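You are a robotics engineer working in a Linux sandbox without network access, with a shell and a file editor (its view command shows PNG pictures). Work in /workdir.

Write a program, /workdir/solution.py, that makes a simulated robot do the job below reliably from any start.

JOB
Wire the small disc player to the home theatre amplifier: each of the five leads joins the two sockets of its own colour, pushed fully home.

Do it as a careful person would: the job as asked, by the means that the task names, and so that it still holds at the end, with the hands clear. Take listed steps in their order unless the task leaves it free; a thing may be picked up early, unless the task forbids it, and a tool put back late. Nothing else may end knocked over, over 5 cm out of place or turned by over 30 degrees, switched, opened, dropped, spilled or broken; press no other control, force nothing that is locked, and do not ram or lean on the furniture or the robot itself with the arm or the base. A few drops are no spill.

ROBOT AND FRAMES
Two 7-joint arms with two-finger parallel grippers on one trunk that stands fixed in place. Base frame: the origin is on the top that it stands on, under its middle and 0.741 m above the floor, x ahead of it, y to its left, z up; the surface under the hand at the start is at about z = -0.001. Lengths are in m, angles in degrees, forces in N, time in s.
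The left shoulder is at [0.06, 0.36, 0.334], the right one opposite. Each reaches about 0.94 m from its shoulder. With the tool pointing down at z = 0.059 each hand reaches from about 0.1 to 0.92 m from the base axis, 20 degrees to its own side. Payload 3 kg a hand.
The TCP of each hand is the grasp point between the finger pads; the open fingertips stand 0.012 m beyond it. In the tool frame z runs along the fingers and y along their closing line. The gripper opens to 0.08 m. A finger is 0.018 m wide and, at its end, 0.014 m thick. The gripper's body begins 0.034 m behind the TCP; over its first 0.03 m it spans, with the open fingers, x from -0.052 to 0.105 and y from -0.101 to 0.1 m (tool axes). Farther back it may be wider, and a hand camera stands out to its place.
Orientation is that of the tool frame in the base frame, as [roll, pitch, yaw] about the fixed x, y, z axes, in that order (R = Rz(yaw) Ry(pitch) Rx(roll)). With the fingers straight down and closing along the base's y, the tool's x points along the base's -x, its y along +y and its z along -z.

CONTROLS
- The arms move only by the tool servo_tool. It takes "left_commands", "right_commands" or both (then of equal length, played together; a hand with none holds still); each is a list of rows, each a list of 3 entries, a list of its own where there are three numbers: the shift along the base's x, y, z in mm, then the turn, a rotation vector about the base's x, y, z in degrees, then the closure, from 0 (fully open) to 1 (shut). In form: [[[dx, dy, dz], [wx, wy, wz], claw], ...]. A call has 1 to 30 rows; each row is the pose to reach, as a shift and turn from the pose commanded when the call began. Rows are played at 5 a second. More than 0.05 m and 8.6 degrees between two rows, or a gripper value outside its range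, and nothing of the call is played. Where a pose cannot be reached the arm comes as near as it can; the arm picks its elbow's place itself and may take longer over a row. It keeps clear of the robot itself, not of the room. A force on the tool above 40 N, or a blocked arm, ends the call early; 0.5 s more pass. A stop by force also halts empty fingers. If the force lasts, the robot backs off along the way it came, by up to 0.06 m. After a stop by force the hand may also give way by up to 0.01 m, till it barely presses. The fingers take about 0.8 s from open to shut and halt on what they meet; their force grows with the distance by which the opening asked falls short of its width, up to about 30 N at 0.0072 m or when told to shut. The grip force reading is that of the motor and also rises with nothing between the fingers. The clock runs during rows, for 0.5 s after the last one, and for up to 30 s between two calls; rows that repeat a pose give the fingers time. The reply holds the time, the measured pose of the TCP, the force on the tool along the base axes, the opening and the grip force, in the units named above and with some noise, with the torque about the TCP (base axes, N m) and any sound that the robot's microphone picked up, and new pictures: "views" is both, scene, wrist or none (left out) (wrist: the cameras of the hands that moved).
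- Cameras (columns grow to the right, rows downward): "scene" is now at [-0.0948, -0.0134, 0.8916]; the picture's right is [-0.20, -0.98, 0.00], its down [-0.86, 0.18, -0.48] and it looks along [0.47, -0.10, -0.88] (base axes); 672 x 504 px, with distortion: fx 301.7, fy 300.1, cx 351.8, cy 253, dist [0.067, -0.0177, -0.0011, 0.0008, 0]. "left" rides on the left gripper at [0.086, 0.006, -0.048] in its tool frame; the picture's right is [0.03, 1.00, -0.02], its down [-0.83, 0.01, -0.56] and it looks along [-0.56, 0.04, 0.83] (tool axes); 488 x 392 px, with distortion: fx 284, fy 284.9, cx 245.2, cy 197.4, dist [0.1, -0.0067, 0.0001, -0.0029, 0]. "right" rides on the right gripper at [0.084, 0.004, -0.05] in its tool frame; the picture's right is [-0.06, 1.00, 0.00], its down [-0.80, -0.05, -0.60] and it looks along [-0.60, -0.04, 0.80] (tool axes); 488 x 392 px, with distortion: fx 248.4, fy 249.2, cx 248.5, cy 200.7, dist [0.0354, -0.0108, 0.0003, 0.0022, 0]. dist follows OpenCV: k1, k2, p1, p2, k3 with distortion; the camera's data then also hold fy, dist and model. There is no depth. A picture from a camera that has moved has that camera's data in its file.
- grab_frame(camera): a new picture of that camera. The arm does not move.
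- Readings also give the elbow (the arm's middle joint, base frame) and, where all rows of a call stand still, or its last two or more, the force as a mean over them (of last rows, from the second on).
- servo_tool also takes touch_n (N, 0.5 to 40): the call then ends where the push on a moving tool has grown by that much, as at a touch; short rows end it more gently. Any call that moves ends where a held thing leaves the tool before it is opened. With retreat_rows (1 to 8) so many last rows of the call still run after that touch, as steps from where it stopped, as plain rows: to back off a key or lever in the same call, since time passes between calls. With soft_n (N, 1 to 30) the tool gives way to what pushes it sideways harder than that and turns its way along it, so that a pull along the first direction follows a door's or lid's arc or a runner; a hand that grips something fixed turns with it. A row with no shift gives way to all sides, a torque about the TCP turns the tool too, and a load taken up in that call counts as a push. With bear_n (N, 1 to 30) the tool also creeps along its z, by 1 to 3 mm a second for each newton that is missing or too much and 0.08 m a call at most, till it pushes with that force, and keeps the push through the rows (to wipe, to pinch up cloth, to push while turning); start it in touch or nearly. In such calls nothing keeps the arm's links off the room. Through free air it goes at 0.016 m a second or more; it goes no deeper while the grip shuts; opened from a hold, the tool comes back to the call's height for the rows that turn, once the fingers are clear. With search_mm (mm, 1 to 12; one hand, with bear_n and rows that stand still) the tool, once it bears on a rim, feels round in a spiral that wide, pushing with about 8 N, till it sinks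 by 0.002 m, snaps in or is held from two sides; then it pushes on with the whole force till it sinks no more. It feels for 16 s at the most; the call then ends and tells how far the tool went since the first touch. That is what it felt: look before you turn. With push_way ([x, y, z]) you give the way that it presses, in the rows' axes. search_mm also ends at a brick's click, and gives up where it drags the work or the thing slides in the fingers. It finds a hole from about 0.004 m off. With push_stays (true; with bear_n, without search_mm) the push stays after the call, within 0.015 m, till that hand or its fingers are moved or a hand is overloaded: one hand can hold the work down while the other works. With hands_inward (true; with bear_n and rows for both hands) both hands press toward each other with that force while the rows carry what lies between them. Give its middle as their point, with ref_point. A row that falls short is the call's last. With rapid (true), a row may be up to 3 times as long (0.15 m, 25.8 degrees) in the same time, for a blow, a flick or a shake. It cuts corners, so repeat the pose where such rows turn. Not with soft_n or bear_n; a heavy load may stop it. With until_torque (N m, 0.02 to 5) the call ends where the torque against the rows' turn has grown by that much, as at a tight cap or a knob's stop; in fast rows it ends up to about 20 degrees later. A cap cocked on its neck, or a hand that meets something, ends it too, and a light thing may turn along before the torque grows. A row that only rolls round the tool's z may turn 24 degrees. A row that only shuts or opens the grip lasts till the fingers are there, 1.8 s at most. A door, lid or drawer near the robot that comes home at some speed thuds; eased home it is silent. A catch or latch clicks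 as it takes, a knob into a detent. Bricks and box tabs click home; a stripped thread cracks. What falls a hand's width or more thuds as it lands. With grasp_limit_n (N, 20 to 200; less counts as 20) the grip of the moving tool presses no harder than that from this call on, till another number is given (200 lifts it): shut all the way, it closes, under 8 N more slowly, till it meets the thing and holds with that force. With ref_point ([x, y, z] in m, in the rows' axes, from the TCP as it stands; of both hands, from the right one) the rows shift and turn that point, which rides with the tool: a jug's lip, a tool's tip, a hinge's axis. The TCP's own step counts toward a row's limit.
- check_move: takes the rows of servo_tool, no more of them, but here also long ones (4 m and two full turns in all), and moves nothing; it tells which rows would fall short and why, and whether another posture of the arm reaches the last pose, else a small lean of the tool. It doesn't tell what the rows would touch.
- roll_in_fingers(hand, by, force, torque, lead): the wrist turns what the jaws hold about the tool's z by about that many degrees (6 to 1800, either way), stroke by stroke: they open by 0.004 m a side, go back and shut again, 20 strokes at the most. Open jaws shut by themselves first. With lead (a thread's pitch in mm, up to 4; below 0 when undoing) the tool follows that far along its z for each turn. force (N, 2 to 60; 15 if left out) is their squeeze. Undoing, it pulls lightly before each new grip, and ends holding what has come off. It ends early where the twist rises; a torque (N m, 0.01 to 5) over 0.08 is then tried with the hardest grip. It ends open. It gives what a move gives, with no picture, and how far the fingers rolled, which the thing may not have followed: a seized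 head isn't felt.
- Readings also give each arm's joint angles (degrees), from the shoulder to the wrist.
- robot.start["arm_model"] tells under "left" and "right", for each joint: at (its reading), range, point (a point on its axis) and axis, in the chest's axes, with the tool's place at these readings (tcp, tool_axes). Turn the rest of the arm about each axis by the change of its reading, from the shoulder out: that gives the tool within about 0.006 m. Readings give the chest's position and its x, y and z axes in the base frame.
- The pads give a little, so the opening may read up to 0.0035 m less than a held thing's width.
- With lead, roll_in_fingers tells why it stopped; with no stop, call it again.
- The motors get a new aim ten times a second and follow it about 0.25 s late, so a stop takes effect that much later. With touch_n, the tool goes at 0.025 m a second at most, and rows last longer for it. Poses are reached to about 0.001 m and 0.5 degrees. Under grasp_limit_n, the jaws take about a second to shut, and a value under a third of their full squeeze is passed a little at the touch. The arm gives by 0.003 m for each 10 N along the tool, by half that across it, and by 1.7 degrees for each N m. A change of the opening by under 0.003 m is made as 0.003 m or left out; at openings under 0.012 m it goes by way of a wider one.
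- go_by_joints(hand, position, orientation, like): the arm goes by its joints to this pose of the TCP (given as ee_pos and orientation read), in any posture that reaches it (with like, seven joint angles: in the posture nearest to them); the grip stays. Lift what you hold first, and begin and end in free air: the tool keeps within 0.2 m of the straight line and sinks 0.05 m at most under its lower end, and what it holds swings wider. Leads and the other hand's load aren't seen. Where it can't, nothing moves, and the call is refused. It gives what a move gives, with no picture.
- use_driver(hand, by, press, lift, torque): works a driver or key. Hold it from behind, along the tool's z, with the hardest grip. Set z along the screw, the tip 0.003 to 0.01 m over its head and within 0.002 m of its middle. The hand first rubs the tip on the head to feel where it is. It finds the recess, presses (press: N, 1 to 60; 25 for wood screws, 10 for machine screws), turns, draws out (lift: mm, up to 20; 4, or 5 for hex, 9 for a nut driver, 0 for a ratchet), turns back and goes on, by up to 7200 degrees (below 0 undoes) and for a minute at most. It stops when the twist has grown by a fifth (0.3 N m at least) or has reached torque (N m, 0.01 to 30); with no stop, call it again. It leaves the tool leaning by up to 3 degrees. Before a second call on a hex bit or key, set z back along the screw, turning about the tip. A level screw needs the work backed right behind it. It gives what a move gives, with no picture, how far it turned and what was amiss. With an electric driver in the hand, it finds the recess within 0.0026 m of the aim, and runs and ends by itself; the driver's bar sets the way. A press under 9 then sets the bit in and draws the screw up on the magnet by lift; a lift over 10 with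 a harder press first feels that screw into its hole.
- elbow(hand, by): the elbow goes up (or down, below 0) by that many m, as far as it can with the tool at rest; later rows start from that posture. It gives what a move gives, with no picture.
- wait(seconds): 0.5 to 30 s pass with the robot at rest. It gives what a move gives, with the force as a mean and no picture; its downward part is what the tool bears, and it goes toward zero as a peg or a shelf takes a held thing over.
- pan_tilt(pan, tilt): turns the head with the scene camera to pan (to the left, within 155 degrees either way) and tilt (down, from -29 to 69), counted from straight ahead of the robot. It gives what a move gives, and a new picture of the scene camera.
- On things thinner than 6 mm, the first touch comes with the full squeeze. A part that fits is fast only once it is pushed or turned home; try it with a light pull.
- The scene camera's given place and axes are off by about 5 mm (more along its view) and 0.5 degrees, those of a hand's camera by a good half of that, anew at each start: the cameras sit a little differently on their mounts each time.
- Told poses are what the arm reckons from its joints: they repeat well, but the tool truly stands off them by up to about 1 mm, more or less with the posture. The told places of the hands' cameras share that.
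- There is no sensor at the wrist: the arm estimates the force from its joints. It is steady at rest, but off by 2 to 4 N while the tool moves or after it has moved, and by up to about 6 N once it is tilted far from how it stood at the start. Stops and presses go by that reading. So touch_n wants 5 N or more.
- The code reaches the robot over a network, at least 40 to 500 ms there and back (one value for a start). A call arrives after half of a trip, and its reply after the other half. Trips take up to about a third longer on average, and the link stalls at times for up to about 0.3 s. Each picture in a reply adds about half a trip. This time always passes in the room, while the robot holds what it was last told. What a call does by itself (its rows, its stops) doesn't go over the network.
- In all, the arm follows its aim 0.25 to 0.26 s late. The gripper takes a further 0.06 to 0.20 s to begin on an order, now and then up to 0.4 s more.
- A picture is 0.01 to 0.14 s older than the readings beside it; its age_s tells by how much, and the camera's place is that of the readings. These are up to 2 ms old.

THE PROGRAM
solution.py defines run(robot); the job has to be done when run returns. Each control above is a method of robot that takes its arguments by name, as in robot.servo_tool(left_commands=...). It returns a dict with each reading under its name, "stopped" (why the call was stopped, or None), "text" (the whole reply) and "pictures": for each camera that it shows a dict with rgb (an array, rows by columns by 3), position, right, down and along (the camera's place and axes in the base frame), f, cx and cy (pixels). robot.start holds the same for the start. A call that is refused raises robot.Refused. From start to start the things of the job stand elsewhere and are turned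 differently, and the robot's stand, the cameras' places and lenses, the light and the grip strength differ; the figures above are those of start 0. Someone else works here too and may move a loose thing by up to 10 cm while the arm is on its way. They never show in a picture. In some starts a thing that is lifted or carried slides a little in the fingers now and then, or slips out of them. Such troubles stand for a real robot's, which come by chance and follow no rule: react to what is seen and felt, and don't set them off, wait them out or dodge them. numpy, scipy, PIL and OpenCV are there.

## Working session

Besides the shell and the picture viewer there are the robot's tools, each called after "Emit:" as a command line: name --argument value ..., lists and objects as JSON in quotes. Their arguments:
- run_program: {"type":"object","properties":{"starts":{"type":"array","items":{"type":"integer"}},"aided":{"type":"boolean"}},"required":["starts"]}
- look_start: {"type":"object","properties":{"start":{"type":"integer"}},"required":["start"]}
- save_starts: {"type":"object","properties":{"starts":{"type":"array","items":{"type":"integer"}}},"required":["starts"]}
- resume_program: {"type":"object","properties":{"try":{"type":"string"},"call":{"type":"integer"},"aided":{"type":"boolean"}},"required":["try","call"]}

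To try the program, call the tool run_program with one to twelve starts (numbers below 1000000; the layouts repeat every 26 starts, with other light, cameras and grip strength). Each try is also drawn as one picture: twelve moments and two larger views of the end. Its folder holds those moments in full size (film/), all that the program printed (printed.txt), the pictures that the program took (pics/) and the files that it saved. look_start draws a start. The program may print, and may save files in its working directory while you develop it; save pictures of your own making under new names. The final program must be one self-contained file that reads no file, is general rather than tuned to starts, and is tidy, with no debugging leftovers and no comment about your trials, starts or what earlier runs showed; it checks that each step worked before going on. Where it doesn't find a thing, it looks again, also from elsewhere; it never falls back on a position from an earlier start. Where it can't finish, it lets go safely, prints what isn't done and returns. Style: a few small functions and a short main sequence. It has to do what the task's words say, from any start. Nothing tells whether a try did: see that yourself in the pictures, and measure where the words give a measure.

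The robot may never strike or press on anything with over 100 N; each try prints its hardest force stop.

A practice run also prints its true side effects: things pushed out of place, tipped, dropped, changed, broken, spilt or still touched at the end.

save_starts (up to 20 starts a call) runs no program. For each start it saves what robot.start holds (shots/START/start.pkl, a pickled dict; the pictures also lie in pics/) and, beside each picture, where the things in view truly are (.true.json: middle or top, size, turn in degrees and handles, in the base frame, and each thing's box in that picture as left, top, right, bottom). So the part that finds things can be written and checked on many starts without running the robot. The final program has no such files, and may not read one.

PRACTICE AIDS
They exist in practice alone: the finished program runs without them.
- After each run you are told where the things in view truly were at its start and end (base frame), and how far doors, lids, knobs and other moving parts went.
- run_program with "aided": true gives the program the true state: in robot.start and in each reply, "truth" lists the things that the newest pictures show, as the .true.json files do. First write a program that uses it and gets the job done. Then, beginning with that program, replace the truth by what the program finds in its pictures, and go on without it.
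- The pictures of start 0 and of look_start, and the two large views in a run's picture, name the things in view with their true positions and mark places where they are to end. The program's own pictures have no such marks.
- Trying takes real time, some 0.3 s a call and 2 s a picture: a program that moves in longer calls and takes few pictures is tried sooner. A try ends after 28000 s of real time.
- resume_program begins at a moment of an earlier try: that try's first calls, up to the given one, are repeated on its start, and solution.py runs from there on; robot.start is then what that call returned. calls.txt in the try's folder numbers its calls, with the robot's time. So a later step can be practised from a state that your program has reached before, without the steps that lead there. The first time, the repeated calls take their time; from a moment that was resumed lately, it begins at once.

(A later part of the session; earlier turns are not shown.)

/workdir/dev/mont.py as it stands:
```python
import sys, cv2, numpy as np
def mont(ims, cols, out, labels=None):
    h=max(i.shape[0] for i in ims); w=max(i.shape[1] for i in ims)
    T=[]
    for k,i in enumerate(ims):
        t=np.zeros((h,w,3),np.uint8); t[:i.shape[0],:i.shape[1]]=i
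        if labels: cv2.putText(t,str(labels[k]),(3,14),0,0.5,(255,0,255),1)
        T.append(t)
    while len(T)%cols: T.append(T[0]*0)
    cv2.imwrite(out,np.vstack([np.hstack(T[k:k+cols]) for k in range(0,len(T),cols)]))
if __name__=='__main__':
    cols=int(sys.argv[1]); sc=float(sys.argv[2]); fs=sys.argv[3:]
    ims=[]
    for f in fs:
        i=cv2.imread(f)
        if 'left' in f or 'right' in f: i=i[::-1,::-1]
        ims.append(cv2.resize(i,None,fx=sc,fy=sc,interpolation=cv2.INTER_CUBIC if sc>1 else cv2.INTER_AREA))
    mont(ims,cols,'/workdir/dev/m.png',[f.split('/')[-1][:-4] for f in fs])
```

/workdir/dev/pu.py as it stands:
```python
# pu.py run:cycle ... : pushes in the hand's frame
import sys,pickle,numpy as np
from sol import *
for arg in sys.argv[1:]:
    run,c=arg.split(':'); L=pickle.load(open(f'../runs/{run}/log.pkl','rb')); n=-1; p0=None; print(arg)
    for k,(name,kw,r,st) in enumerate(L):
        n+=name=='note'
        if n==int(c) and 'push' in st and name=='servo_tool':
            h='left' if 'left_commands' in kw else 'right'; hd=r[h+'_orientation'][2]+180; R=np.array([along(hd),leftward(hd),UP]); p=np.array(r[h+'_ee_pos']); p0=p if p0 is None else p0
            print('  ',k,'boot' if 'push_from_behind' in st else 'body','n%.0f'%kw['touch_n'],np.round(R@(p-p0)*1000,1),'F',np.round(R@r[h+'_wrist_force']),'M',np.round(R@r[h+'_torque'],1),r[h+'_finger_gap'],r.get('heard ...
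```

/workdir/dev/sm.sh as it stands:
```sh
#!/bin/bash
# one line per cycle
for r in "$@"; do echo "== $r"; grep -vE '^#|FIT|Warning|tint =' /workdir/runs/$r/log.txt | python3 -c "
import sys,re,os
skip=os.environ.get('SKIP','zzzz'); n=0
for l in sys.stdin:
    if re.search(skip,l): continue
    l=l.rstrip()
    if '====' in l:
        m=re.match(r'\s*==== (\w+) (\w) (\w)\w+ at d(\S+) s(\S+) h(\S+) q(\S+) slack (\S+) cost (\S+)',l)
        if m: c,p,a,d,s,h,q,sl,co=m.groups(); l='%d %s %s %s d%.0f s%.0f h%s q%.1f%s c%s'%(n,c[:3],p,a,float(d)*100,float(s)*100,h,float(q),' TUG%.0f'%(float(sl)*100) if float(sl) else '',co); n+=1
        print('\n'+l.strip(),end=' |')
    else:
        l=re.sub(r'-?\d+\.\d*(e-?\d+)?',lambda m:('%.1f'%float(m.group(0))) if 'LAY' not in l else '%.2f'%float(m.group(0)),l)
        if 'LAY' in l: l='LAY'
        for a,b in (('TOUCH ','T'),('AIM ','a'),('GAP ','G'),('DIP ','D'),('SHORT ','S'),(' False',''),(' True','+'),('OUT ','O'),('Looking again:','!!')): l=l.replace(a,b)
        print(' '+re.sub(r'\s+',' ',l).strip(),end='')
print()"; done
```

```bash
cd /workdir/dev && ./sm.sh 024_start18 024_start20 024_start21 024_start22 | cut -c1-260; cat dbg.py dbg2.py; cat pv.py; ls ../runs/024_start13
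```

```text
== 024_start18

0 yel A r d11 s-4 h-12 q1.2 c0.6 | O1.7 q112 T-0.1 G10.1 D-1.5 q125 S5.4 S5.5 O0.8 q102
1 yel P r d10 s5 h35 q1.2 c0.5 | O1.7 q105 T0.0 G10.2 D-0.5 q120 S4.1 S4.1 O1.2 q119
2 whi A r d14 s7 h31 q1.5 c0.5 | O2.0 q107 T-0.1 G10.2 D0.0 q126 S4.6 S5.4 O1.0 q116
3 whi P r d16 s12 h56 q1.4 c0.5 | O2.8 q92 T0.3 G10.2 D-2.5 q123 S2.7 S1.5 O4.8 q117 BOOT 22.0 sp 5.7 O1.0 q127
4 red P l d10 s-11 h14 q1.0 TUG7 c3.1 | a-0.3 T0.7 G2.2 LAY
5 red P r d18 s16 h48 q1.2 c0.6 | O0.7 q66 T-0.4 G10.4 D1.0 q93 S2.5 S3.3 O1.0 q80
6 red A l d12 s-12 h-34 q1.1 TUG18 c3.7 | a-1.0 T0.8 G2.0 LAY
7 red A l d16 s-8 h-77 q0.0 TUG7 c3.1 | a1.2 T0.8 G2.1 LAY
8 red A l d28 s-3 h-93 q1.3 c0.7 | O1.7 q72 T0.7 G10.1 D-1.0 q88 S1.2 S0.1 O1.0 q82
9 blu P l d7 s-22 h-13 q0.9 TUG12 c3.3 | a-0.0 T0.3 G1.7 LAY
10 blu P l d12 s-22 h-54 q1.1 c0.7 | O-0.0 q60 T0.2 G10.2 D-0.5 q77 S6.1 S5.6 O1.2 q72
11 blu A l d21 s-23 h-84 q1.1 c0.9 | O-0.7 q62 T0.2 G10.2 D0.5 q59 S14.4 S14.4 D1.0 q55 S14.9 S14.9 D0.5 q56 S14.8 S14.8 D1.0 q51 S8.3 S8.7 O0.8 q61
12 gre A r d15 s24 h-61 q1.2 TUG5 c3.0 | a1.9 T-0.7 G2.2 LAY
13 gre A r d14 s22 h-33 q1.3 c0.8 | O3.3 q59 T-1.1 G10.1 D-0.5 q74 S5.5 S5.6 O4.0 q67 BOOT 35.0 sp 5.7 O1.7 q69
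14 gre P r d15 s16 h85 q1.2 c0.5 | O1.5 q45 T-0.1 G10.1 D-2.0 q78 S1.5 S2.1 O1.0 q67
==== inspect | O0.8 q84 O1.0 q67 O0.8 q71 O1.2 q106 O1.0 q114 O1.0 q89 O1.0 q67 O0.5 q63 O1.0 q105 O1.2 q119 All ten plugs are home.
== 024_start20

0 yel P l d6 s-1 h-32 q1.1 TUG5 c2.7 | a-1.2 T0.2 G2.4 LAY
1 yel A r d10 s-2 h-25 q1.2 c0.7 | O2.3 q125 T-0.3 G10.0 D0.5 q134 S4.6 S4.1 O0.5 q119
2 yel P r d9 s4 h31 q1.2 c0.6 | O1.0 q118 T-0.1 G10.0 D-0.5 q127 S5.6 S5.6 O2.8 q115 BOOT 22.0 sp 5.7 O1.7 q126
3 whi P r d15 s12 h-11 q1.4 TUG5 c2.9 | a-0.4 T0.1 G1.9 LAY
4 whi A r d15 s11 h10 q1.4 c0.6 | O2.3 q133 T0.0 G10.0 D0.5 q144 S5.3 S4.6 O0.3 q135
5 whi P r d16 s15 h59 q1.4 c0.6 | O2.0 q115 T-0.2 G10.0 D0.0 q140 S4.3 S3.8 O3.8 q137 BOOT 29.0 sp 5.4 O0.3 q137
6 red P l d15 s-11 h30 q0.9 TUG4 c3.1 | a0.7 T0.8 G2.4 LAY
7 red P r d20 s8 h24 q1.2 c0.6 | O1.3 q86 T0.2 G10.0 D0.0 q111 S6.4 S6.0 O2.5 q105 BOOT 29.0 sp 5.7 O-0.3 q105
8 red A l d12 s-13 h-27 q1.2 TUG20 c4.1 | a-0.4 T0.7 G2.4 LAY
9 red A l d15 s-10 h-75 q1.2 TUG6 c3.3 | a-1.0 T0.6 G2.4 LAY
10 red A l d23 s-7 h-70 q1.3 c0.7 | O2.0 q98 T0.5 G9.7 D0.5 q100 S3.7 S3.4 O5.0 q105 BOOT 22.0 5.7 O4.0 q102 BOOT 35.0 sp 5.4 O-0.3 q99
11 blu P r d11 s-26 h52 q1.1 c0.9 | O2.5 q63 T-0.3 G10.0 D0.0 q89 S5.5 S5.3 O0.5 q78
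12 blu A l d5 s-21 h-52 q1.1 TUG13 c9.1 | a-0.1 T3.3 G2.4 LAY
13 blu A l d15 s-19 h-65 q1.2 c0.7 | O0.5 q82 T0.4 G10.0 D-1.0 q77 S5.5 S5.5 O3.8 q81 BOOT 29.0 sp 5.4 O0.3 q85
14 gre P r d6 s24 h-6 q1.2 TUG4 c2.8 | a0.1 T-0.6 G2.4 LAY
15 gre P r d12 s27 h41 q1.2 c0.6 | O1.0 q70 T-0.9 G10.0 D0.5 q79 S6.0 S6.1 O-0.3 q72
16 gre A r d6 s18 h-12 q0.0 TUG8 c3.2 | a0.1 T0.3 G1.9 LAY
17 gre A r d23 s19 h75 q1.3 c0.6 | O1.5 q59 T0.3 G9.7 D-1.5 q73 S5.5 S5.6 O0.3 q72
==== inspect | O0.3 q103 O-0.5 q72 O-0.0 q68 O0.8 q113 O0.3 q140 O-0.0 q107 O0.3 q72 O-0.0 q87 O0.3 q125 O-0.0 q140 All ten plugs are home.
== 024_start21

0 yel A r d5 s1 h-3 q1.4 c0.7 | O2.8 q142 T-0.4 G10.5 D2.0 q140 S9.2 S10.6 D1.0 q140 S6.2 S7.3 O0.5 q123
1 yel P r d4 s7 h10 q1.4 TUG4 c2.6 | a0.1 T-0.3 G2.7 LAY
2 yel P r d11 s2 h2 q1.4 c0.7 | O2.8 q133 T-0.1 G10.5 D2.0 q143 S4.6 S5.7 O2.5 q145 BOOT 22.0 sp 5.5 O1.7 q142
3 whi A r d9 s15 h54 q1.3 c0.7 | O2.0 q106 T0.0 G10.5 D0.5 q135 S6.2 S7.1 O5.0 q145 BOOT 22.0 sp 5.9 O0.3 q142
4 whi P r d12 s17 h56 q1.1 c0.5 | O2.0 q121 T-0.3 G10.5 D1.5 q133 S7.2 S10.3 D0.5 q140 S2.7 S8.5 O5.2 q146 BOOT 22.0 sp 5.5 O0.8 q143
5 red P l d5 s-6 h23 q1.2 TUG14 c3.5 | a0.5 T0.5 G2.7 LAY
6 red P r d16 s15 h59 q1.3 c0.5 | O1.5 q92 T0.3 G10.5 D-0.5 q121 S4.0 S5.1 O0.8 q112
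7 red A l d11 s-4 h-54 q1.4 TUG8 c2.8 | a-1.5 T0.2 G2.7 LAY
8 red A l d22 s-6 h-96 q1.4 c0.7 | O2.3 q74 T0.4 G10.5 D0.5 q112 S4.5 S6.3 O0.5 q115
9 blu P l d14 s-20 h-21 q1.2 c0.8 | !! the blue plug is not where it was seen.
10 gre A r d14 s22 h0 q1.4 c0.6 | O0.5 q76 T-0.4 G10.5 D2.0 q77 S9.3 S9.3 O7.2 q77 BOOT 35.0 p 5.9 O5.2 q76 BOOT 22.0 sp 5.9 O0.3 q78
11 gre P r d17 s15 h76 q1.4 c0.5 | O1.7 q60 T0.0 G10.5 D1.0 q86 S1.2+ O1.0 q87
12 blu P l d15 s-19 h-23 q1.2 TUG4 c3.3 | a0.1 T0.3 G2.3 LAY
13 blu P l d18 s-15 h-17 q1.2 c0.7 | O-1.0 q70 T0.2 G10.5 D1.5 q89 S9.8 S9.8 O6.5 q92 BOOT 35.0 sp 5.9 O1.7 q83
14 blu A l d11 s-21 h-73 q1.2 TUG20 c3.8 | a1.5 T0.1 G2.3 LAY
15 blu A l d14 s-14 h-79 q1.2 TUG15 c3.9 | a-0.0 T0.3 G2.7 LAY
16 blu A r d16 s-13 h-67 q1.2 c0.8 | O-0.0 q83 T-0.2 G10.5 D1.5 q73 S3.4 S3.4 O1.2 q67
==== inspect | O0.8 q107 O0.5 q84 O0.8 q99 O1.0 q138 O1.0 q144 O0.3 q120 O0.8 q74 O1.5 q70 O0.8 q134 O0.3 q147 All ten plugs are home.
== 024_start22

0 yel A r d5 s0 h12 q1.2 TUG7 c3.1 | a1.2 T0.0 G2.0 LAY
1 yel A l d19 s-9 h-61 q1.2 c0.7 | O3.3 q120 T0.0 G10.0 D-1.0 q117 S14.1 S14.1 D0.0 q123 S13.6 S13.6 D0.0 q115 S7.0 S7.2 O6.0 q123 BOOT 35.0 p 5.2 O5.0 q128 BOOT 35.0 p 5.2 O4.0 q126 BOOT 29.0 sp 5.6 O0.8 q126
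2 yel P r d12 s4 h74 q1.1 c0.6 | O-0.0 q109 T0.1 G10.0 D-0.5 q136 S0.9+ O1.0 q120
3 whi P r d5 s15 h-0 q1.2 c0.6 | O1.7 q127 T-0.4 G10.0 D-0.5 q129 S2.4 S2.9 O0.8 q138
4 whi A r d5 s9 h3 q1.3 TUG4 c2.7 | a-0.9 T0.2 G2.4 LAY
5 whi A l d15 s6 h-42 q1.1 c0.7 | O2.8 q129 T0.1 G9.6 D0.5 q126 S10.6 S10.6 D1.5 q125 S14.6 S14.6 D1.0 q124 S11.6 S11.6 D0.0 q124 S8.6 S9.3 O5.2 q135 BOOT 35.0 p 5.6 O5.2 q142 BOOT 35.0 p 5.6 O5.8 q142 BOOT 35.0 p 5.6 O5.5 q136 BOOT 35.0 p 5.6 O6.0 q136 BOOT 3
6 gre A l d9 s9 h-23 q1.3 c0.7 | O0.3 q72 T0.1 G10.0 D0.5 q69 S8.8 S8.7 O4.8 q76 BOOT 29.0 sp 5.6 O0.8 q76
7 gre P r d13 s16 h74 q1.2 c0.6 | O1.0 q51 T-0.1 G10.0 D-1.0 q77 S4.1 S4.6 O1.7 q69 BOOT 22.0 p 5.6 O0.5 q76
8 red P l d12 s-11 h55 q1.1 TUG13 c4.2 | a2.9 T0.2 G2.4 LAY
9 red P r d16 s18 h2 q1.3 c0.6 | O1.7 q100 T0.4 G10.0 D-1.5 q106 S0.2 S2.9 O-0.0 q96
10 red A l d13 s-5 h-78 q0.9 TUG8 c2.9 | a1.5 T-0.2 G1.6 LAY
11 red A l d22 s-7 h-110 q1.2 c0.7 | O2.3 q91 T-0.2 G10.0 D1.5 q97 S6.9 S7.8 O0.3 q103
12 blu P l d4 s-18 h43 q0.9 TUG6 c3.1 | a1.3 T-0.2 G2.0 LAY
13 blu P l d11 s-23 h-33 q1.1 c0.7 | O0.3 q64 T-0.1 G10.0 D-0.5 q68 S8.2 S8.3 O-0.0 q84
14 blu A l d15 s-13 h-71 q1.1 c0.9 | O-0.0 q77 T0.2 G9.6 D0.0 q57 S8.8 S8.9 O-0.3 q75
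==== inspect | O-0.0 q103 O-0.0 q72 O-0.0 q70 O-0.0 q121 O0.3 q142 O-0.0 q98 O0.3 q73 O-0.3 q70 O0.3 q126 O3.2 q137 O3.5 q130 BOOT 35.0 p 5.6 O2.5 q133 BOOT 22.0 sp 5.6 O0.8 q138 All ten plugs are home.


# ======== development only
import pickle as _pk, zlib as _z, time as _t, traceback as _tb
np.set_printoptions(precision=4, suppress=True, linewidth=200)
_LOG=[]
class _Spy:
    def __init__(s, robot):
        s._r=robot; s.Refused=robot.Refused; s.start=robot.start; s._note('start',{},robot.start)
    def _note(s,name,kw,r):
        d=dict(r)
        d['pictures']={c:{**{k:v for k,v in p.items() if k!='rgb'},'crc':_z.crc32(np.ascontiguousarray(p['rgb']).tobytes())} for c,p in (r.get('pictures') or {}).items()}
        st=[f.name for f in _tb.extract_stack()[:-2] if 'solution' in f.filename]
        _LOG.append((name,kw,d,st))
        h=kw.get('hand') or kw.get('camera') or ('left' if 'left_commands' in kw else 'right')
        if name!='grab_frame' and h+'_ee_pos' in r:
            print(f"#{len(_LOG)-1} {'/'.join(x for x in st if x not in('run','_run','move','wire','deal_with'))[-48:]} {name[:5]} {h[0]} t{r['t']} p{r[h+'_ee_pos']} o{r[h+'_orientation']} F{r[h+'_wrist_force']} g{r[h+'_finger_gap']} {r.get('heard') or ''} {(r.get('stopped') or '')[:150]}")
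        else: print(f"#{len(_LOG)-1} {name} {h}")
    def __getattr__(s,name):
        f=getattr(s._r,name)
        def g(**kw):
            try: r=f(**kw)
            except s.Refused as e:
                _LOG.append((name,kw,str(e),[])); print('REFUSED',name,str(e)[:300]); raise
            s._note(name,kw,r); return r
        return g
_run=run
def run(robot):
    import sys
    out=sys.stdout; sys.stdout=open('log.txt','w',buffering=1)
    try: _run(_Spy(robot))
    finally:
        _pk.dump(_LOG,open('log.pkl','wb')); sys.stdout.close(); sys.stdout=out
        print(''.join(l for l in open('log.txt') if l[0] not in '# LR')[-600:])

_fp=fit_panel
def fit_panel(panel,views,doubt,**k):
    ok=_fp(panel,views,doubt,**k)
    print('   FIT',panel.middle,'%.2f %.5f'%(panel.heading,panel.pitch),np.round(disc_scores(views[-1],panel,np.array([[*panel.middle,panel.heading,panel.pitch]]),0.0015)[0],2),doubt,ok)
    return ok
_fb=find_boot
def find_boot(view,middle,heading,shifts):
    r=_fb(view,middle,heading,shifts); inhand=shifts[:,3].any()
    print('   DIP' if inhand else '   OUT',None if r is None else r[3] if inhand else -r[0]*1000,'q%d'%(find_boot.score*100)); return r
_in=inspect
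def inspect(bench):
    print('  ==== inspect'); _in(bench)
_dw=deal_with
def deal_with(bench,plug,panel,grip):
    d=plug.middle-bench.point(0,0,0)
    print('  ====',plug.colour,'PA'[panel is bench.panels[1]],grip.arm.side,'at d%.3f s%.3f h%.0f q%.2f'%(-d@along(bench.heading),d@leftward(bench.heading),wrapped(plug.heading-bench.heading),plug.quality),'slack %.3f cost %.1f'%(grip.slack,grip.cost))
    _LOG.append(('note',{},'note',dict(plugs=[vars(p) for p in bench.plugs],cables=bench.cables,grip={k:v for k,v in vars(grip).items() if k!='arm'},panels=[{**vars(p),'filled':set(p.filled)} for p in bench.panels],top=bench.top,tried={k:list(v) for k,v in bench.tried.items()})))
    return _dw(bench,plug,panel,grip)
import sys,rl,cv2,numpy as np
from mont import mont
# pv.py cols scale crop(x0,x1,y0,y1 or -) run:k,k,k ...
cols,sc,crop=int(sys.argv[1]),float(sys.argv[2]),sys.argv[3]
ims=[];lab=[]
for a in sys.argv[4:]:
    run,ks=a.split(':'); L=rl.load(run)
    for k in ks.split(','):
        for c,p in L[int(k)][2]['pictures'].items():
            i=p['rgb'][:,:,::-1] if c=='scene' else p['rgb'][::-1,::-1,::-1]
            if crop!='-': x0,x1,y0,y1=map(int,crop.split(',')); i=i[y0:y1,x0:x1]
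            ims.append(cv2.resize(np.ascontiguousarray(i),None,fx=sc,fy=sc,interpolation=cv2.INTER_CUBIC if sc>1 else cv2.INTER_AREA)); lab.append(k)
mont(ims,cols,'m.png',lab)
calls.txt
film
film.png
log.pkl
log.txt
pics
printed.txt
solution.py
```

```bash
cd /workdir/dev && python3 pu.py 024_start13:2 024_start16:7 024_start22:5 024_start22:1 024_start21:10 | cut -c1-200 | awk 'NR<=150'
```

```text
024_start13:2
   107 body n9 [0. 0. 0.] F [-0.  1. -0.] M [-0.1 -0.1  0.2] 0.0102  in row 15 
   110 body n22 [ 8.5 -1.4 -0.7] F [-14.  -3.   1.] M [-0.2  0.3  0. ] 0.0102   
   111 body n8 [ 8.8 -1.6 -0.5] F [ 0.  0. -2.] M [-0.1  0.3  0.1] 0.0102  in row 4  
   121 boot n21 [-12.4  -2.5  -4.8] F [-0. -1. -0.] M [ 0.1 -0.3  0.1] 0.0058  in row 10 
   122 boot n29 [-9.3 -2.7 -4.7] F [-2. -1.  0.] M [-0.  -0.1  0. ] 0.0058  in row 17 
   123 boot n33 [-9.3 -2.6 -4.7] F [-3. -4.  4.] M [-0.   0.1  0. ] 0.0058  in row 13 
   133 boot n21 [-13.1  -3.1  -4.3] F [-2. -0.  1.] M [-0.1 -0.1  0.2] 0.0054  in row 9  
   134 boot n27 [-9.3 -3.3 -4.5] F [-1.  2.  1.] M [0.  0.1 0.3] 0.0058  in row 16 
   135 boot n34 [-9.3 -3.5 -4.4] F [-3.  1.  0.] M [0.1 0.1 0.3] 0.0058  in row 14 
   145 boot n22 [-11.1  -3.1  -4.9] F [-0.  2. -0.] M [-0.2  0.1  0.2] 0.0058  in row 12 
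   146 boot n29 [-9.5 -3.1 -4.8] F [-1.  1.  2.] M [-0.2  0.1  0.2] 0.0058  in row 13 
   147 boot n34 [-9.4 -3.  -4.7] F [-2. -1.  3.] M [-0.2  0.2  0.1] 0.0058  in row 13 
   157 boot n21 [-14.1  -2.3  -4.8] F [-1.  0.  0.] M [-0.   0.1  0.1] 0.0054  in row 8  
   158 boot n28 [-9.5 -3.  -4.8] F [-2. -0.  1.] M [-0. -0. -0.] 0.0058  in row 16 
   159 boot n33 [-9.3 -3.  -4.7] F [-1.  1. -0.] M [-0.   0.1 -0. ] 0.0058  in row 13 
   169 boot n20 [-12.5  -3.1  -3.6] F [-1.  3.  1.] M [-0.1  0.   0.2] 0.0054  in row 9  
   170 boot n28 [-9.4 -3.3 -3.8] F [-3.  5.  2.] M [-0.   0.   0.3] 0.0058  in row 16 
   171 boot n32 [-9.4 -3.4 -3.8] F [-0.  2.  1.] M [-0.   0.   0.2] 0.0058  in row 13 
   181 boot n21 [-12.8  -2.8  -4.8] F [0. 2. 0.] M [-0.3  0.2  0.1] 0.0058  in row 9  
   182 boot n29 [-9.5 -2.8 -4.9] F [ 1. -0. -0.] M [-0.2  0.3  0. ] 0.0058  in row 16 
   183 boot n35 [-9.4 -3.4 -4.7] F [-1. -0.  1.] M [-0.1  0.3  0.1] 0.0058  in row 14 
   193 boot n22 [-13.2  -2.9  -5. ] F [-0.  1.  0.] M [-0.   0.2  0.2] 0.0058  in row 9  
   194 boot n29 [-9.5 -3.  -5.4] F [-0. -0. -1.] M [0.  0.1 0.2] 0.0058  in row 16 
   195 boot n35 [-9.4 -2.8 -5.4] F [-2. -1.  0.] M [0.1 0.1 0. ] 0.0058  in row 15 
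   205 boot n22 [-13.5  -3.7  -4.7] F [-0.  1.  2.] M [0.  0.1 0.2] 0.0058  in row 10 
   206 boot n29 [-9.6 -3.3 -6. ] F [-1.  2.  0.] M [-0.2  0.2  0.1] 0.0058  in row 16 
   207 boot n34 [-9.5 -3.4 -6.1] F [ 1.  0. -0.] M [-0.   0.3  0. ] 0.0058  in row 15 
024_start16:7
   283 body n9 [0. 0. 0.] F [2. 1. 1.] M [-0.2 -0.3 -0. ] 0.0099  in row 14 
   296 body n9 [ 4.5 -1.6  0.1] F [-0.  2. -1.] M [-0.2 -0.1  0.2] 0.0099  in row 22 
   299 body n22 [14.9 -2.6  0. ] F [-7. -6. -2.] M [-0.3 -0.3  0.2] 0.0099   
   300 body n15 [18.  -2.8  0.1] F [-8. -4. -5.] M [-0.3 -0.2  0.4] 0.0099   
   310 boot n22 [11.1 -8.3 -5.1] F [-11.  -3.   2.] M [-0.4 -0.1  0.1] 0.0053   
   311 boot n11 [14.8 -8.6 -4.9] F [-13.  -6.   5.] M [-0.3 -0.1  0.2] 0.0053   
   321 boot n22 [ 31.2 -16.2  -4.9] F [-11.  -6.   5.] M [-0.4 -0.1 -0. ] 0.0053   
   322 boot n11 [ 33.3 -16.1  -4.6] F [-12.  -7.   7.] M [-0.4 -0.1  0. ] 0.0053   
   332 boot n22 [ 32.8 -24.1  -5.9] F [-1.  0.  1.] M [-0.3 -0.2 -0. ] 0.0053  in row 11 
   333 boot n28 [ 37.  -23.9  -5.5] F [-1.  1.  0.] M [-0.3 -0.1  0.1] 0.0055  in row 16 
   334 boot n34 [ 36.9 -24.3  -5.4] F [-2.  1.  2.] M [-0.3  0.1 -0. ] 0.0055  in row 14 
   344 boot n22 [ 32.4 -25.2  -4.5] F [-0.  1.  2.] M [-0.2  0.1  0.1] 0.0051  in row 9  
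   345 boot n29 [ 33.7 -25.   -4.7] F [3. 0. 0.] M [-0.1 -0.1 -0. ] 0.0053  in row 12 
   346 boot n35 [ 36.7 -25.4  -5.1] F [2. 3. 0.] M [-0.3  0.2  0.2] 0.0053  in row 19 
   356 boot n22 [ 31.9 -24.4  -4.5] F [-0.  0.  3.] M [-0.2  0.   0.1] 0.0051  in row 9  
   357 boot n29 [ 35.1 -24.5  -4.9] F [ 3.  2. -0.] M [-0.3 -0.1  0. ] 0.0053  in row 14 
   358 boot n35 [ 36.7 -24.5  -5.1] F [0. 2. 0.] M [-0.1  0.1 -0.1] 0.0053  in row 17 
   368 boot n22 [ 32.3 -25.6  -4.7] F [1. 1. 2.] M [-0.3 -0.1 -0.1] 0.0048  in row 9  
   369 boot n29 [ 33.2 -26.3  -4.5] F [2. 1. 1.] M [-0.2 -0.2  0. ] 0.0053  in row 13 
   370 boot n35 [ 36.7 -25.9  -4.7] F [2. 1. 1.] M [-0.1  0.2  0.1] 0.0053  in row 17 
   380 boot n22 [ 32.1 -25.4  -5.1] F [ 1. -0.  1.] M [-0.2  0.1  0.1] 0.0048  in row 9  
   381 boot n29 [ 33.1 -24.9  -5. ] F [ 1.  2. -1.] M [-0.3  0.2  0.1] 0.0051  in row 13 
   382 boot n35 [ 36.7 -25.   -5.3] F [1. 1. 1.] M [-0.3  0.2 -0. ] 0.0053  in row 18 
   392 boot n22 [ 32.5 -25.4  -5.5] F [0. 2. 1.] M [-0.3 -0.   0. ] 0.0053  in row 8  
   393 boot n29 [ 36.6 -24.7  -5.5] F [0. 2. 2.] M [-0.4  0.   0.1] 0.0055  in row 16 
   394 boot n35 [ 36.6 -24.8  -5.4] F [-1. -2. -0.] M [-0.2 -0.   0.1] 0.0055  in row 14 
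024_start22:5
   266 body n6 [0. 0. 0.] F [-1.  1. -1.] M [-0.1 -0.2  0. ] 0.0096  in row 11 
   277 body n8 [-3.5 -0.4  1.9] F [-1.  1. -1.] M [-0.1  0.1  0. ] 0.0096  in row 9  
   288 body n8 [-0.6  0.3 -0.5] F [-2.  1. -2.] M [ 0.1 -0.2  0.1] 0.0096  in row 10 
   299 body n7 [ 2.   0.3 -0.6] F [-0. -3. -3.] M [ 0.  -0.1 -0.1] 0.0096  in row 14 
   302 body n22 [ 5.7  0.5 -0.3] F [-21.   2.  -1.] M [-0. -0. -0.] 0.0096   
   312 boot n21 [-17.2  -2.1  -5.9] F [-2.  1.  0.] M [ 0.2 -0.   0.4] 0.0056  in row 13 
   313 boot n27 [-13.5  -0.4  -6. ] F [ 2.  0. -2.] M [ 0.2 -0.1  0.3] 0.0056  in row 17 
   314 boot n35 [-9.7 -0.3 -6.6] F [-3.  2. -0.] M [ 0.2 -0.2  0.3] 0.0056  in row 23 
   324 boot n20 [-14.9   0.   -5.5] F [-1. -0.  0.] M [ 0.1 -0.1  0.2] 0.0056  in row 13 
   325 boot n28 [-14.8   0.   -5.3] F [-2. -1. -1.] M [ 0.2 -0.1  0.3] 0.0056  in row 16 
   326 boot n33 [-10.    0.5  -5.7] F [-2.  2.  0.] M [ 0.2 -0.2  0.3] 0.0056  in row 22 
   336 boot n22 [-15.    0.3  -4.9] F [-1.  0. -0.] M [0.  0.  0.1] 0.0056  in row 13 
   337 boot n28 [-14.9   0.2  -4.8] F [-1.  0.  0.] M [0.1 0.1 0.1] 0.0056  in row 15 
   338 boot n34 [-13.4   0.1  -4.8] F [ 2. -2. -1.] M [-0.   0.1  0.1] 0.0056  in row 17 
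   348 boot n21 [-15.1   0.2  -5.9] F [-2.  1.  0.] M [ 0.1 -0.1  0.2] 0.0056  in row 13 
   349 boot n27 [-15.1   0.2  -5.7] F [-3.  1.  1.] M [ 0.3 -0.2  0.4] 0.0056  in row 15 
   350 boot n32 [-9.9  0.5 -6.4] F [-3.  3. -1.] M [ 0.1 -0.2  0.3] 0.0056  in row 22 
   360 boot n22 [-14.9   0.4  -5.3] F [-1.  1.  1.] M [ 0.2 -0.1  0.1] 0.0056  in row 13 
   361 boot n28 [-15.   -0.   -5.3] F [-2.  2.  1.] M [ 0.1 -0.1  0.1] 0.0056  in row 14 
   362 boot n33 [-12.9   0.5  -5.5] F [2. 2. 0.] M [ 0.2 -0.1  0. ] 0.0056  in row 17 
   372 boot n21 [-14.6   0.6  -5.8] F [-2. -2.  2.] M [ 0.2 -0.   0.1] 0.0056  in row 12 
   373 boot n27 [-14.8   1.3  -5.6] F [-3.  0.  2.] M [ 0.2 -0.1  0.2] 0.0056  in row 16 
   374 boot n32 [-9.8  1.  -6.2] F [-2.  1. -0.] M [-0.  0.  0.] 0.0056  in row 23 
   384 boot n20 [-15.    0.2  -4.7] F [-3.  2.  2.] M [ 0.2 -0.1  0. ] 0.0056  in row 11 
   385 boot n26 [-14.9   0.4  -4.6] F [-0.  1.  2.] M [0.3 0.1 0. ] 0.0056  in row 13 
   386 boot n35 [-10.2   0.2  -4.7] F [-2.  3.  1.] M [ 0.3 -0.1  0. ] 0.0056  in row 22 
   396 boot n22 [-15.3   0.6  -4.6] F [-2.  0.  0.] M [ 0.1 -0.   0.1] 0.0056  in row 12 
   397 boot n27 [-15.2   0.5  -4.5] F [-3.  0. -0.] M [-0.  -0.1  0. ] 0.0056  in row 15 
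   398 boot n32 [-8.8  1.1 -5. ] F [-3.  0.  1.] M [0.1 0.1 0.2] 0.0056  in row 22 
024_start22:1
   69 body n7 [0. 0. 0.] F [-2.  1. -2.] M [-0.1 -0.1  0.2] 0.01  in row 10 
   80 body n9 [ 0.2 -0.4  1.5] F [-2.  2. -3.] M [-0.  -0.2  0. ] 0.01  in row 9  
   91 body n7 [ 6.8  0.2 -2.1] F [-3.  2. -1.] M [-0.2 -0.3  0. ] 0.01  in row 15 
   94 body n20 [ 9.  -0.  -2.2] F [-4.  1. -1.] M [-0.  -0.3  0.1] 0.01  in row 12 
   104 boot n22 [-14.1  -0.2  -5.7] F [-2.  2.  0.] M [0.  0.1 0.2] 0.0052  in row 13 
   105 boot n27 [-14.   -0.4  -5.7] F [-2.  2. -0.] M [-0.  -0.   0.2] 0.0052  in row 15 
   106 boot n33 [-10.   -3.2  -4.9] F [-3.  3. -1.] M [-0.  -0.2  0.2] 0.0052  in row 23 
   116 boot n22 [-11.1  -3.   -5.5] F [ 0.  1. -2.] M [-0.   0.1  0.3] 0.0052  in row 13 
   117 boot n29 [-10.8  -3.2  -5.2] F [-1.  2. -0.] M [ 0.  -0.   0.2] 0.0052  in row 16 
   118 boot n34 [-10.5  -3.3  -5.2] F [-2.  3. -0.] M [ 0.1 -0.1  0.2] 0.0052  in row 18 
   128 boot n20 [-7.8 -2.7 -5.9] F [-2. -0.  0.] M [-0.2  0.1 -0.1] 0.0056  in row 14 
   129 boot n27 [-6.1 -2.5 -6.2] F [-1. -0. -2.] M [-0.   0.2  0. ] 0.0056 snap in row 17 
024_start21:10
   423 body n9 [0. 0. 0.] F [-1.  1. -1.] M [-0.3 -0.3  0.2] 0.0105  in row 13 
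   426 body n22 [ 6.  -0.2 -0.3] F [ 3. -1. -1.] M [-0.2 -0.2 -0. ] 0.0105  in row 14 
   436 boot n22 [-10.7  -0.6  -4.7] F [-0.  1. -1.] M [-0.1 -0.  -0.1] 0.0059  in row 15 
   437 boot n29 [ 4.3 -1.8 -5.4] F [-19.  -2.   1.] M [-0.2 -0.1  0.1] 0.0059   
   438 boot n10 [ 6.5 -1.1 -5.1] F [-3. -2. -2.] M [-0.2 -0.2  0.1] 0.0059  in row 4  
   439 boot n32 [ 7.7 -0.5 -4.8] F [-2. -4. -0.] M [-0.1 -0.   0. ] 0.0059  in row 15 
   449 boot n22 [12.  -2.4 -4.8] F [ 0.  1. -0.] M [-0.4  0.  -0.1] 0.0059 snap in row 21 
```

```bash
cd /workdir/dev && grep -nE '^#(9[0-9]|10[0-9]|11[0-9]|12[0-9]) ' ../runs/024_start13/log.txt | cut -c1-230; ls ../runs/024_start13/film; cat ../runs/024_start13/printed.txt | tail -40
```

```text
113:#90 pick_up/look servo r t138.1 p[0.3723, 0.0081, 0.1184] o[179.9, 14.0, -143.2] F[-0.1, -0.3, -1.3] g0.0176  
114:#91 grab_frame right
116:#92 pick_up/reach servo r t139.2 p[0.3727, 0.007, 0.0838] o[179.9, 14.0, -143.2] F[-0.5, 0.6, 0.2] g0.0176  
117:#93 pick_up/reach servo r t142.2 p[0.3732, 0.0068, 0.0225] o[179.9, 14.0, -143.1] F[0.4, -0.7, -0.1] g0.0176  
118:#94 pick_up/press servo r t146.2 p[0.3725, 0.0067, 0.0075] o[179.9, 14.0, -143.2] F[-0.8, 0.7, 1.8] g0.0179  stopped in row 17 (right hand): the force on the tool changed by as much as was asked; the commanded pose now lies on
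120:#95 pick_up servo r t147.2 p[0.3725, 0.0067, 0.0075] o[180.0, 14.0, -143.2] F[-0.8, 0.9, 1.3] g0.0102  
122:#96 pick_up/reach servo r t148.6 p[0.3727, 0.0068, 0.0335] o[180.0, 13.9, -143.2] F[-1.7, 0.9, -0.6] g0.0102  
123:#97 insert/reach servo r t150.6 p[0.3734, 0.0074, 0.1092] o[-180.0, 14.0, -143.6] F[-0.9, 1.4, -1.1] g0.0102  
124:#98 insert/reach servo r t152.0 p[0.379, 0.0619, 0.1036] o[-179.7, 14.0, -167.9] F[-0.8, 1.8, -0.9] g0.0102  
125:#99 insert/look servo r t152.8 p[0.3788, 0.0624, 0.1036] o[-179.7, 14.0, -167.7] F[-0.3, 1.3, -0.5] g0.0102  
126:#100 grab_frame right
128:#101 insert/seat_in_fingers/look servo r t153.9 p[0.3791, 0.0624, 0.1034] o[-179.7, 14.0, -167.7] F[-0.4, 1.3, -0.6] g0.0102  
129:#102 grab_frame right
131:#103 insert/reach servo r t155.4 p[0.4128, 0.0677, 0.0422] o[179.9, 15.0, -167.7] F[-2.3, 0.4, 0.5] g0.0102  
132:#104 insert/reach servo r t156.2 p[0.4185, 0.0684, 0.0427] o[179.9, 15.0, -167.8] F[-1.8, -0.9, 0.2] g0.0102  
133:#105 insert/reach servo r t157.0 p[0.4219, 0.0698, 0.043] o[-180.0, 15.0, -167.8] F[-1.4, -0.4, 0.1] g0.0102  
134:#106 insert/reach servo r t157.8 p[0.4254, 0.0702, 0.0426] o[-180.0, 15.0, -167.8] F[-0.3, 0.0, -0.5] g0.0102  
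135:#107 insert/push/press servo r t161.4 p[0.4357, 0.073, 0.0421] o[-179.8, 15.0, -167.4] F[-0.5, 0.5, -0.1] g0.0102  stopped in row 15 (right hand): the force on the tool changed by as much as was asked; the commanded pose now l
137:#108 insert/look servo r t162.2 p[0.4357, 0.0729, 0.0422] o[-179.8, 14.9, -167.3] F[0.4, 2.8, -3.2] g0.0102  
138:#109 grab_frame right
141:#110 insert/push/press servo r t165.8 p[0.4443, 0.0735, 0.0414] o[-179.6, 14.5, -167.4] F[-12.9, -5.7, 1.0] g0.0102  
142:#111 insert/push/press servo r t167.2 p[0.4446, 0.0733, 0.0416] o[-179.7, 14.9, -167.4] F[0.3, 0.5, -1.9] g0.0102  stopped in row 4 (right hand): the force on the tool changed by as much as was asked; the commanded pose now li
143:#112 let_go servo r t168.7 p[0.4438, 0.0745, 0.0425] o[-179.7, 14.9, -167.4] F[0.9, -0.5, 0.3] g0.0182  
144:#113 let_go servo r t170.1 p[0.4318, 0.0718, 0.1187] o[-179.8, 15.0, -167.4] F[-0.8, 0.0, 0.6] g0.0182  
145:#114 let_go servo r t171.3 p[0.4329, 0.0717, 0.1189] o[-179.8, 15.0, -167.4] F[-1.2, -0.3, 0.8] g0.08  
146:#115 push_home/face_panel/reach servo r t172.5 p[0.3936, 0.1027, 0.1187] o[-180.0, -0.1, -167.5] F[0.7, 0.7, -0.5] g0.08  
147:#116 push_home/face_panel/look servo r t173.3 p[0.3936, 0.1028, 0.1187] o[-180.0, 0.0, -167.4] F[0.5, 0.4, -0.2] g0.08  
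148:#117 grab_frame right
151:#118 push_home/push_from_behind/reach servo r t175.2 p[0.4227, 0.067, 0.0737] o[179.9, 16.1, -166.2] F[-1.6, 1.0, 0.5] g0.0182  
152:#119 push_home/push_from_behind/reach servo r t177.3 p[0.4235, 0.0667, 0.0375] o[179.9, 16.1, -166.2] F[-0.4, -0.6, -0.8] g0.0182  
153:#120 push_home/push_from_behind servo r t178.7 p[0.4233, 0.0668, 0.0374] o[179.9, 16.1, -166.2] F[-0.7, -0.8, -0.9] g0.0054  
154:#121 push_home/push_from_behind/push/press servo r t181.2 p[0.4243, 0.0676, 0.0373] o[-179.9, 15.8, -166.0] F[-0.1, -0.7, -0.2] g0.0058  stopped in row 10 (right hand): the force on the tool changed by as much as was asked; th
155:#122 push_home/push_from_behind/push/press servo r t185.1 p[0.4273, 0.0681, 0.0374] o[-179.7, 15.4, -165.8] F[-1.6, -1.6, 0.4] g0.0058  stopped in row 17 (right hand): the force on the tool changed by as much as was asked; the
156:#123 push_home/push_from_behind/push/press servo r t188.3 p[0.4273, 0.0682, 0.0374] o[-179.8, 15.7, -165.9] F[-2.2, -4.7, 3.6] g0.0058  stopped in row 13 (right hand): the force on the tool changed by as much as was asked; the
158:#124 push_home/let_go servo r t189.3 p[0.4277, 0.0691, 0.0373] o[179.8, 15.8, -166.0] F[1.0, -0.8, 0.7] g0.0138  
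159:#125 push_home/let_go servo r t190.9 p[0.4151, 0.0659, 0.118] o[179.8, 15.8, -166.0] F[-0.8, 1.2, -0.7] g0.0138  
160:#126 push_home/let_go servo r t192.3 p[0.4152, 0.066, 0.1179] o[179.8, 15.8, -166.0] F[-0.6, 1.0, -0.6] g0.08  
161:#127 push_home/face_panel/reach servo r t193.6 p[0.3997, 0.1009, 0.1191] o[-179.8, 0.3, -165.9] F[0.4, 0.8, -0.6] g0.08  
162:#128 push_home/face_panel/look servo r t194.4 p[0.4, 0.1009, 0.1195] o[-179.8, 0.4, -165.9] F[0.4, 0.5, -0.9] g0.08  
163:#129 grab_frame right
00_0s.png
01_52s.png
02_104s.png
03_191s.png
04_297s.png
05_465s.png
06_679s.png
07_838s.png
08_1033s.png
09_1343s.png
10_1655s.png
11_1994s.png
```

```bash
cd /workdir/dev && python3 pv.py 2 1.6 - 024_start13:91,100,109,117
```

```text
(no output)
```

View /workdir/dev/m.png

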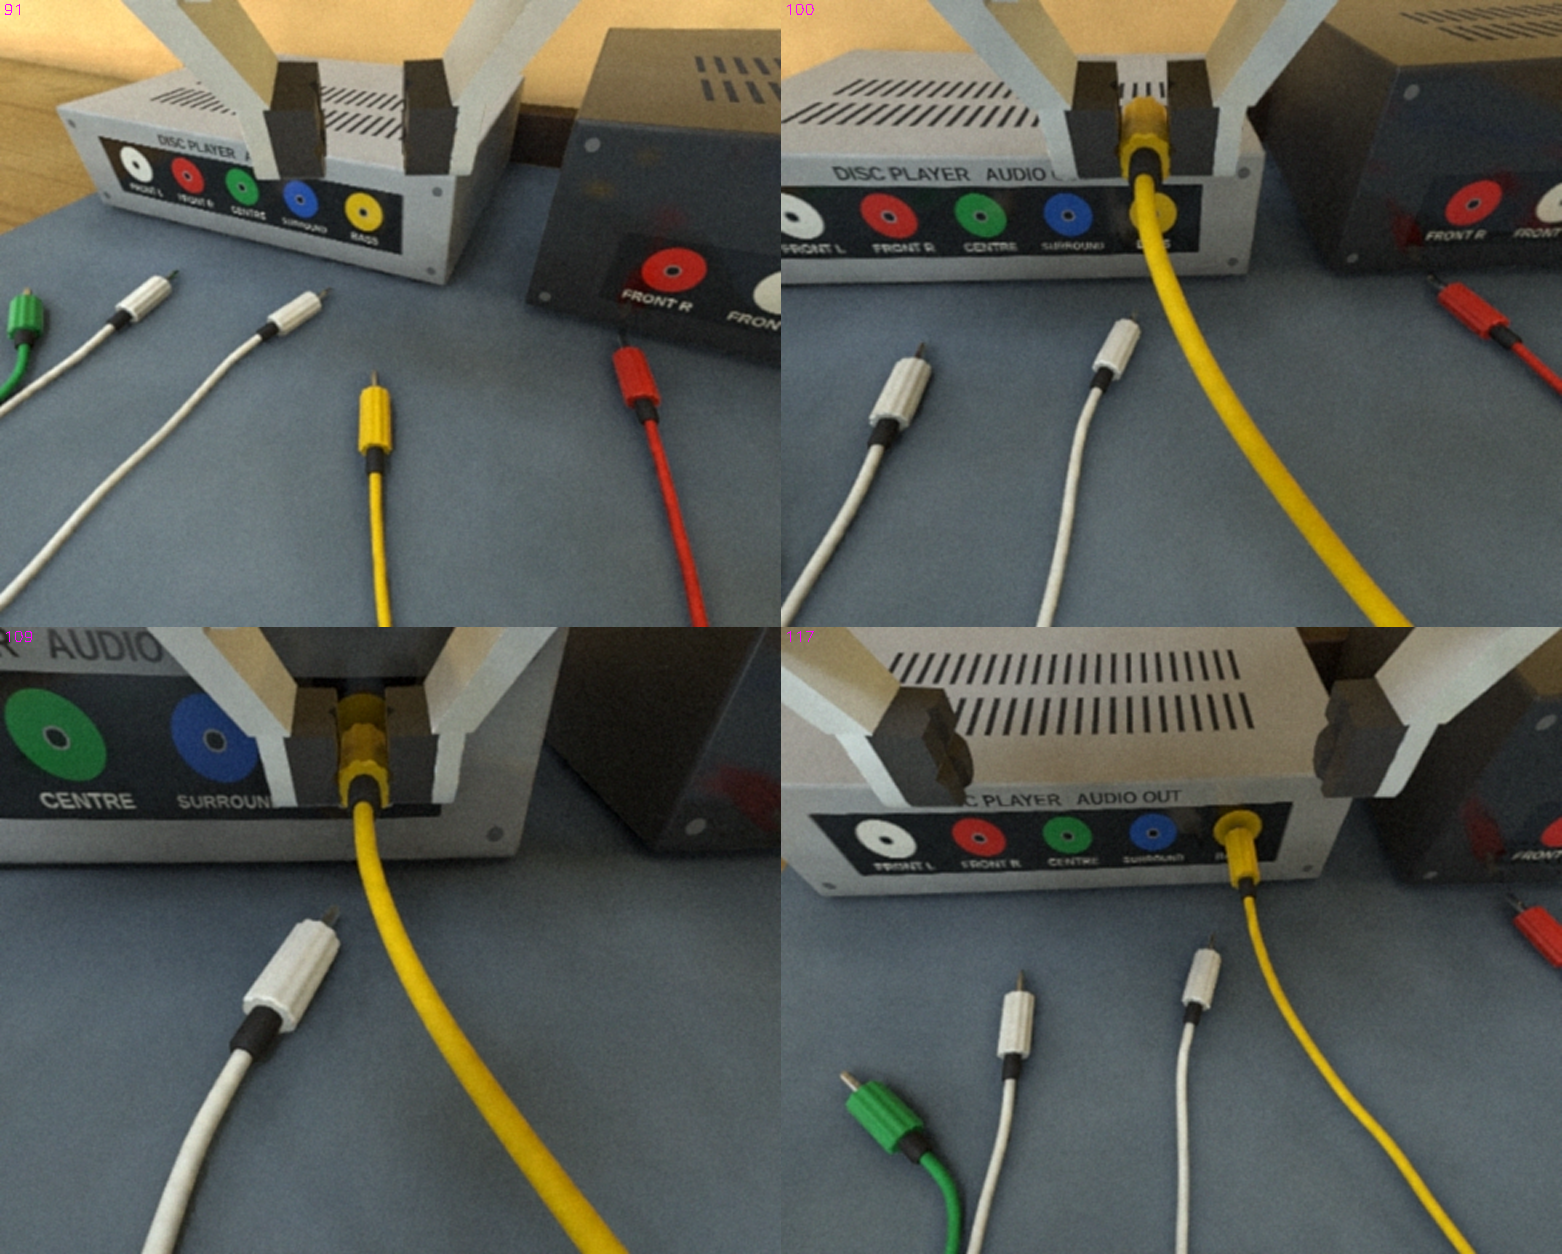

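```bash
cd /workdir/dev && cat mkres.py; echo ------; cat res.py | cut -c1-300; echo -----; cat x6.py; echo -----; cat build.sh; cat st.py; sed -n 100,122p ../runs/024_start13/calls.txt | cut -c1-120
```

```text
# mkres.py run k(log index of the last call before a survey or pick): writes res.py with resumed(robot) -> bench
import sys,rl,numpy as np
from sol import *
run,k=sys.argv[1],int(sys.argv[2])
L=rl.load(run); b=Bench(rl.Fake(L)); N=[x[3] for x in L[k:] if x[0]=='note'][0]
print('call',k-sum(x[0]=='note' for x in L[:k]),'t',L[k][2].get('t'))
np.set_printoptions(precision=8,legacy='1.25')
open('res.py','w').write(f'''
from numpy import array
def resumed(robot):
    for side in ("left","right"):
        robot.start.setdefault("pictures",{{}})[side]=robot.grab_frame(camera=side)["pictures"][side]
    b=Bench(robot)
    for a,o in zip(b.arms,{[a.camera_offset for a in b.arms]!r}): a.camera_offset=o
    b.panels=[Panel(**p) for p in {[{**p,'home':set(p['filled'])} for p in N['panels']]!r}]; b.top={N['top']!r}
    return b
''')
------

from numpy import array
def resumed(robot):
    for side in ("left","right"):
        robot.start.setdefault("pictures",{})[side]=robot.grab_frame(camera=side)["pictures"][side]
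    b=Bench(robot)
    for a,o in zip(b.arms,[array([-0.002225, -0.00215 ,  0.004325]), array([ 0.001125 ,  0.002225 , -0.0066875])]): a.camera_offset=o
    b.panels=[Panel(**p) for p in [{'middle': array([0.4933375, 0.138625 , 0.035276 ]), 'heading': -1.8549999999999989, 'pitch': 0.0382775, 'colours': ('white', 'red', 'green', 'blue', 'yellow'), 'filled': {'white', 'yellow'}, 'home': {'white', 'yellow'}}, {'middle': array([ 0.4699875, -0.1946875,  
    return b
-----
def run(robot):
    global MOST_STEPS
    MOST_STEPS=4
    b=resumed(robot); wire(b)
-----
#!/bin/bash
# build.sh [extra files appended for experiments]
cd /workdir/dev; cat src/*.py > sol.py; cat sol.py "$@" > ../solution.py; python3 -m py_compile ../solution.py; rm -rf ../__pycache__
# state helper: bench as it was at log index k
import rl,numpy as np
from sol import *
np.set_printoptions(precision=4,suppress=True,linewidth=200)
_C={}
def at(run,k):
    if run not in _C:
        L=rl.load(run); rob=rl.Fake(L); _C[run]=(L,rob,Bench(rob))
    L,rob,b=_C[run]
    N=[x[3] for x in L[:k] if x[0]=='note'][-1]
    b.panels=[Panel(**p) for p in N['panels']]; b.top=N['top']; b.plugs=[Plug(**p) for p in N['plugs']]; b.cables=N['cables']
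    a=b.arms[L[k][1]['camera']=='right']
    def look(**kw): rob.k=k-2; return a.look(**kw)
    look()
    return b,a,look,N
100 155.4 s servo_tool
101 156.2 s servo_tool
102 157.0 s servo_tool
103 157.8 s servo_tool
104 161.4 s servo_tool
105 162.2 s servo_tool
106 162.3 s grab_frame
107 165.8 s servo_tool
108 167.2 s servo_tool
109 168.7 s servo_tool
110 170.1 s servo_tool
111 171.3 s servo_tool
112 172.5 s servo_tool
113 173.3 s servo_tool
114 173.4 s grab_frame
115 175.2 s servo_tool
116 177.3 s servo_tool
117 178.7 s servo_tool
118 181.2 s servo_tool
119 185.1 s servo_tool
120 188.3 s servo_tool
121 189.3 s servo_tool
122 190.9 s servo_tool
```

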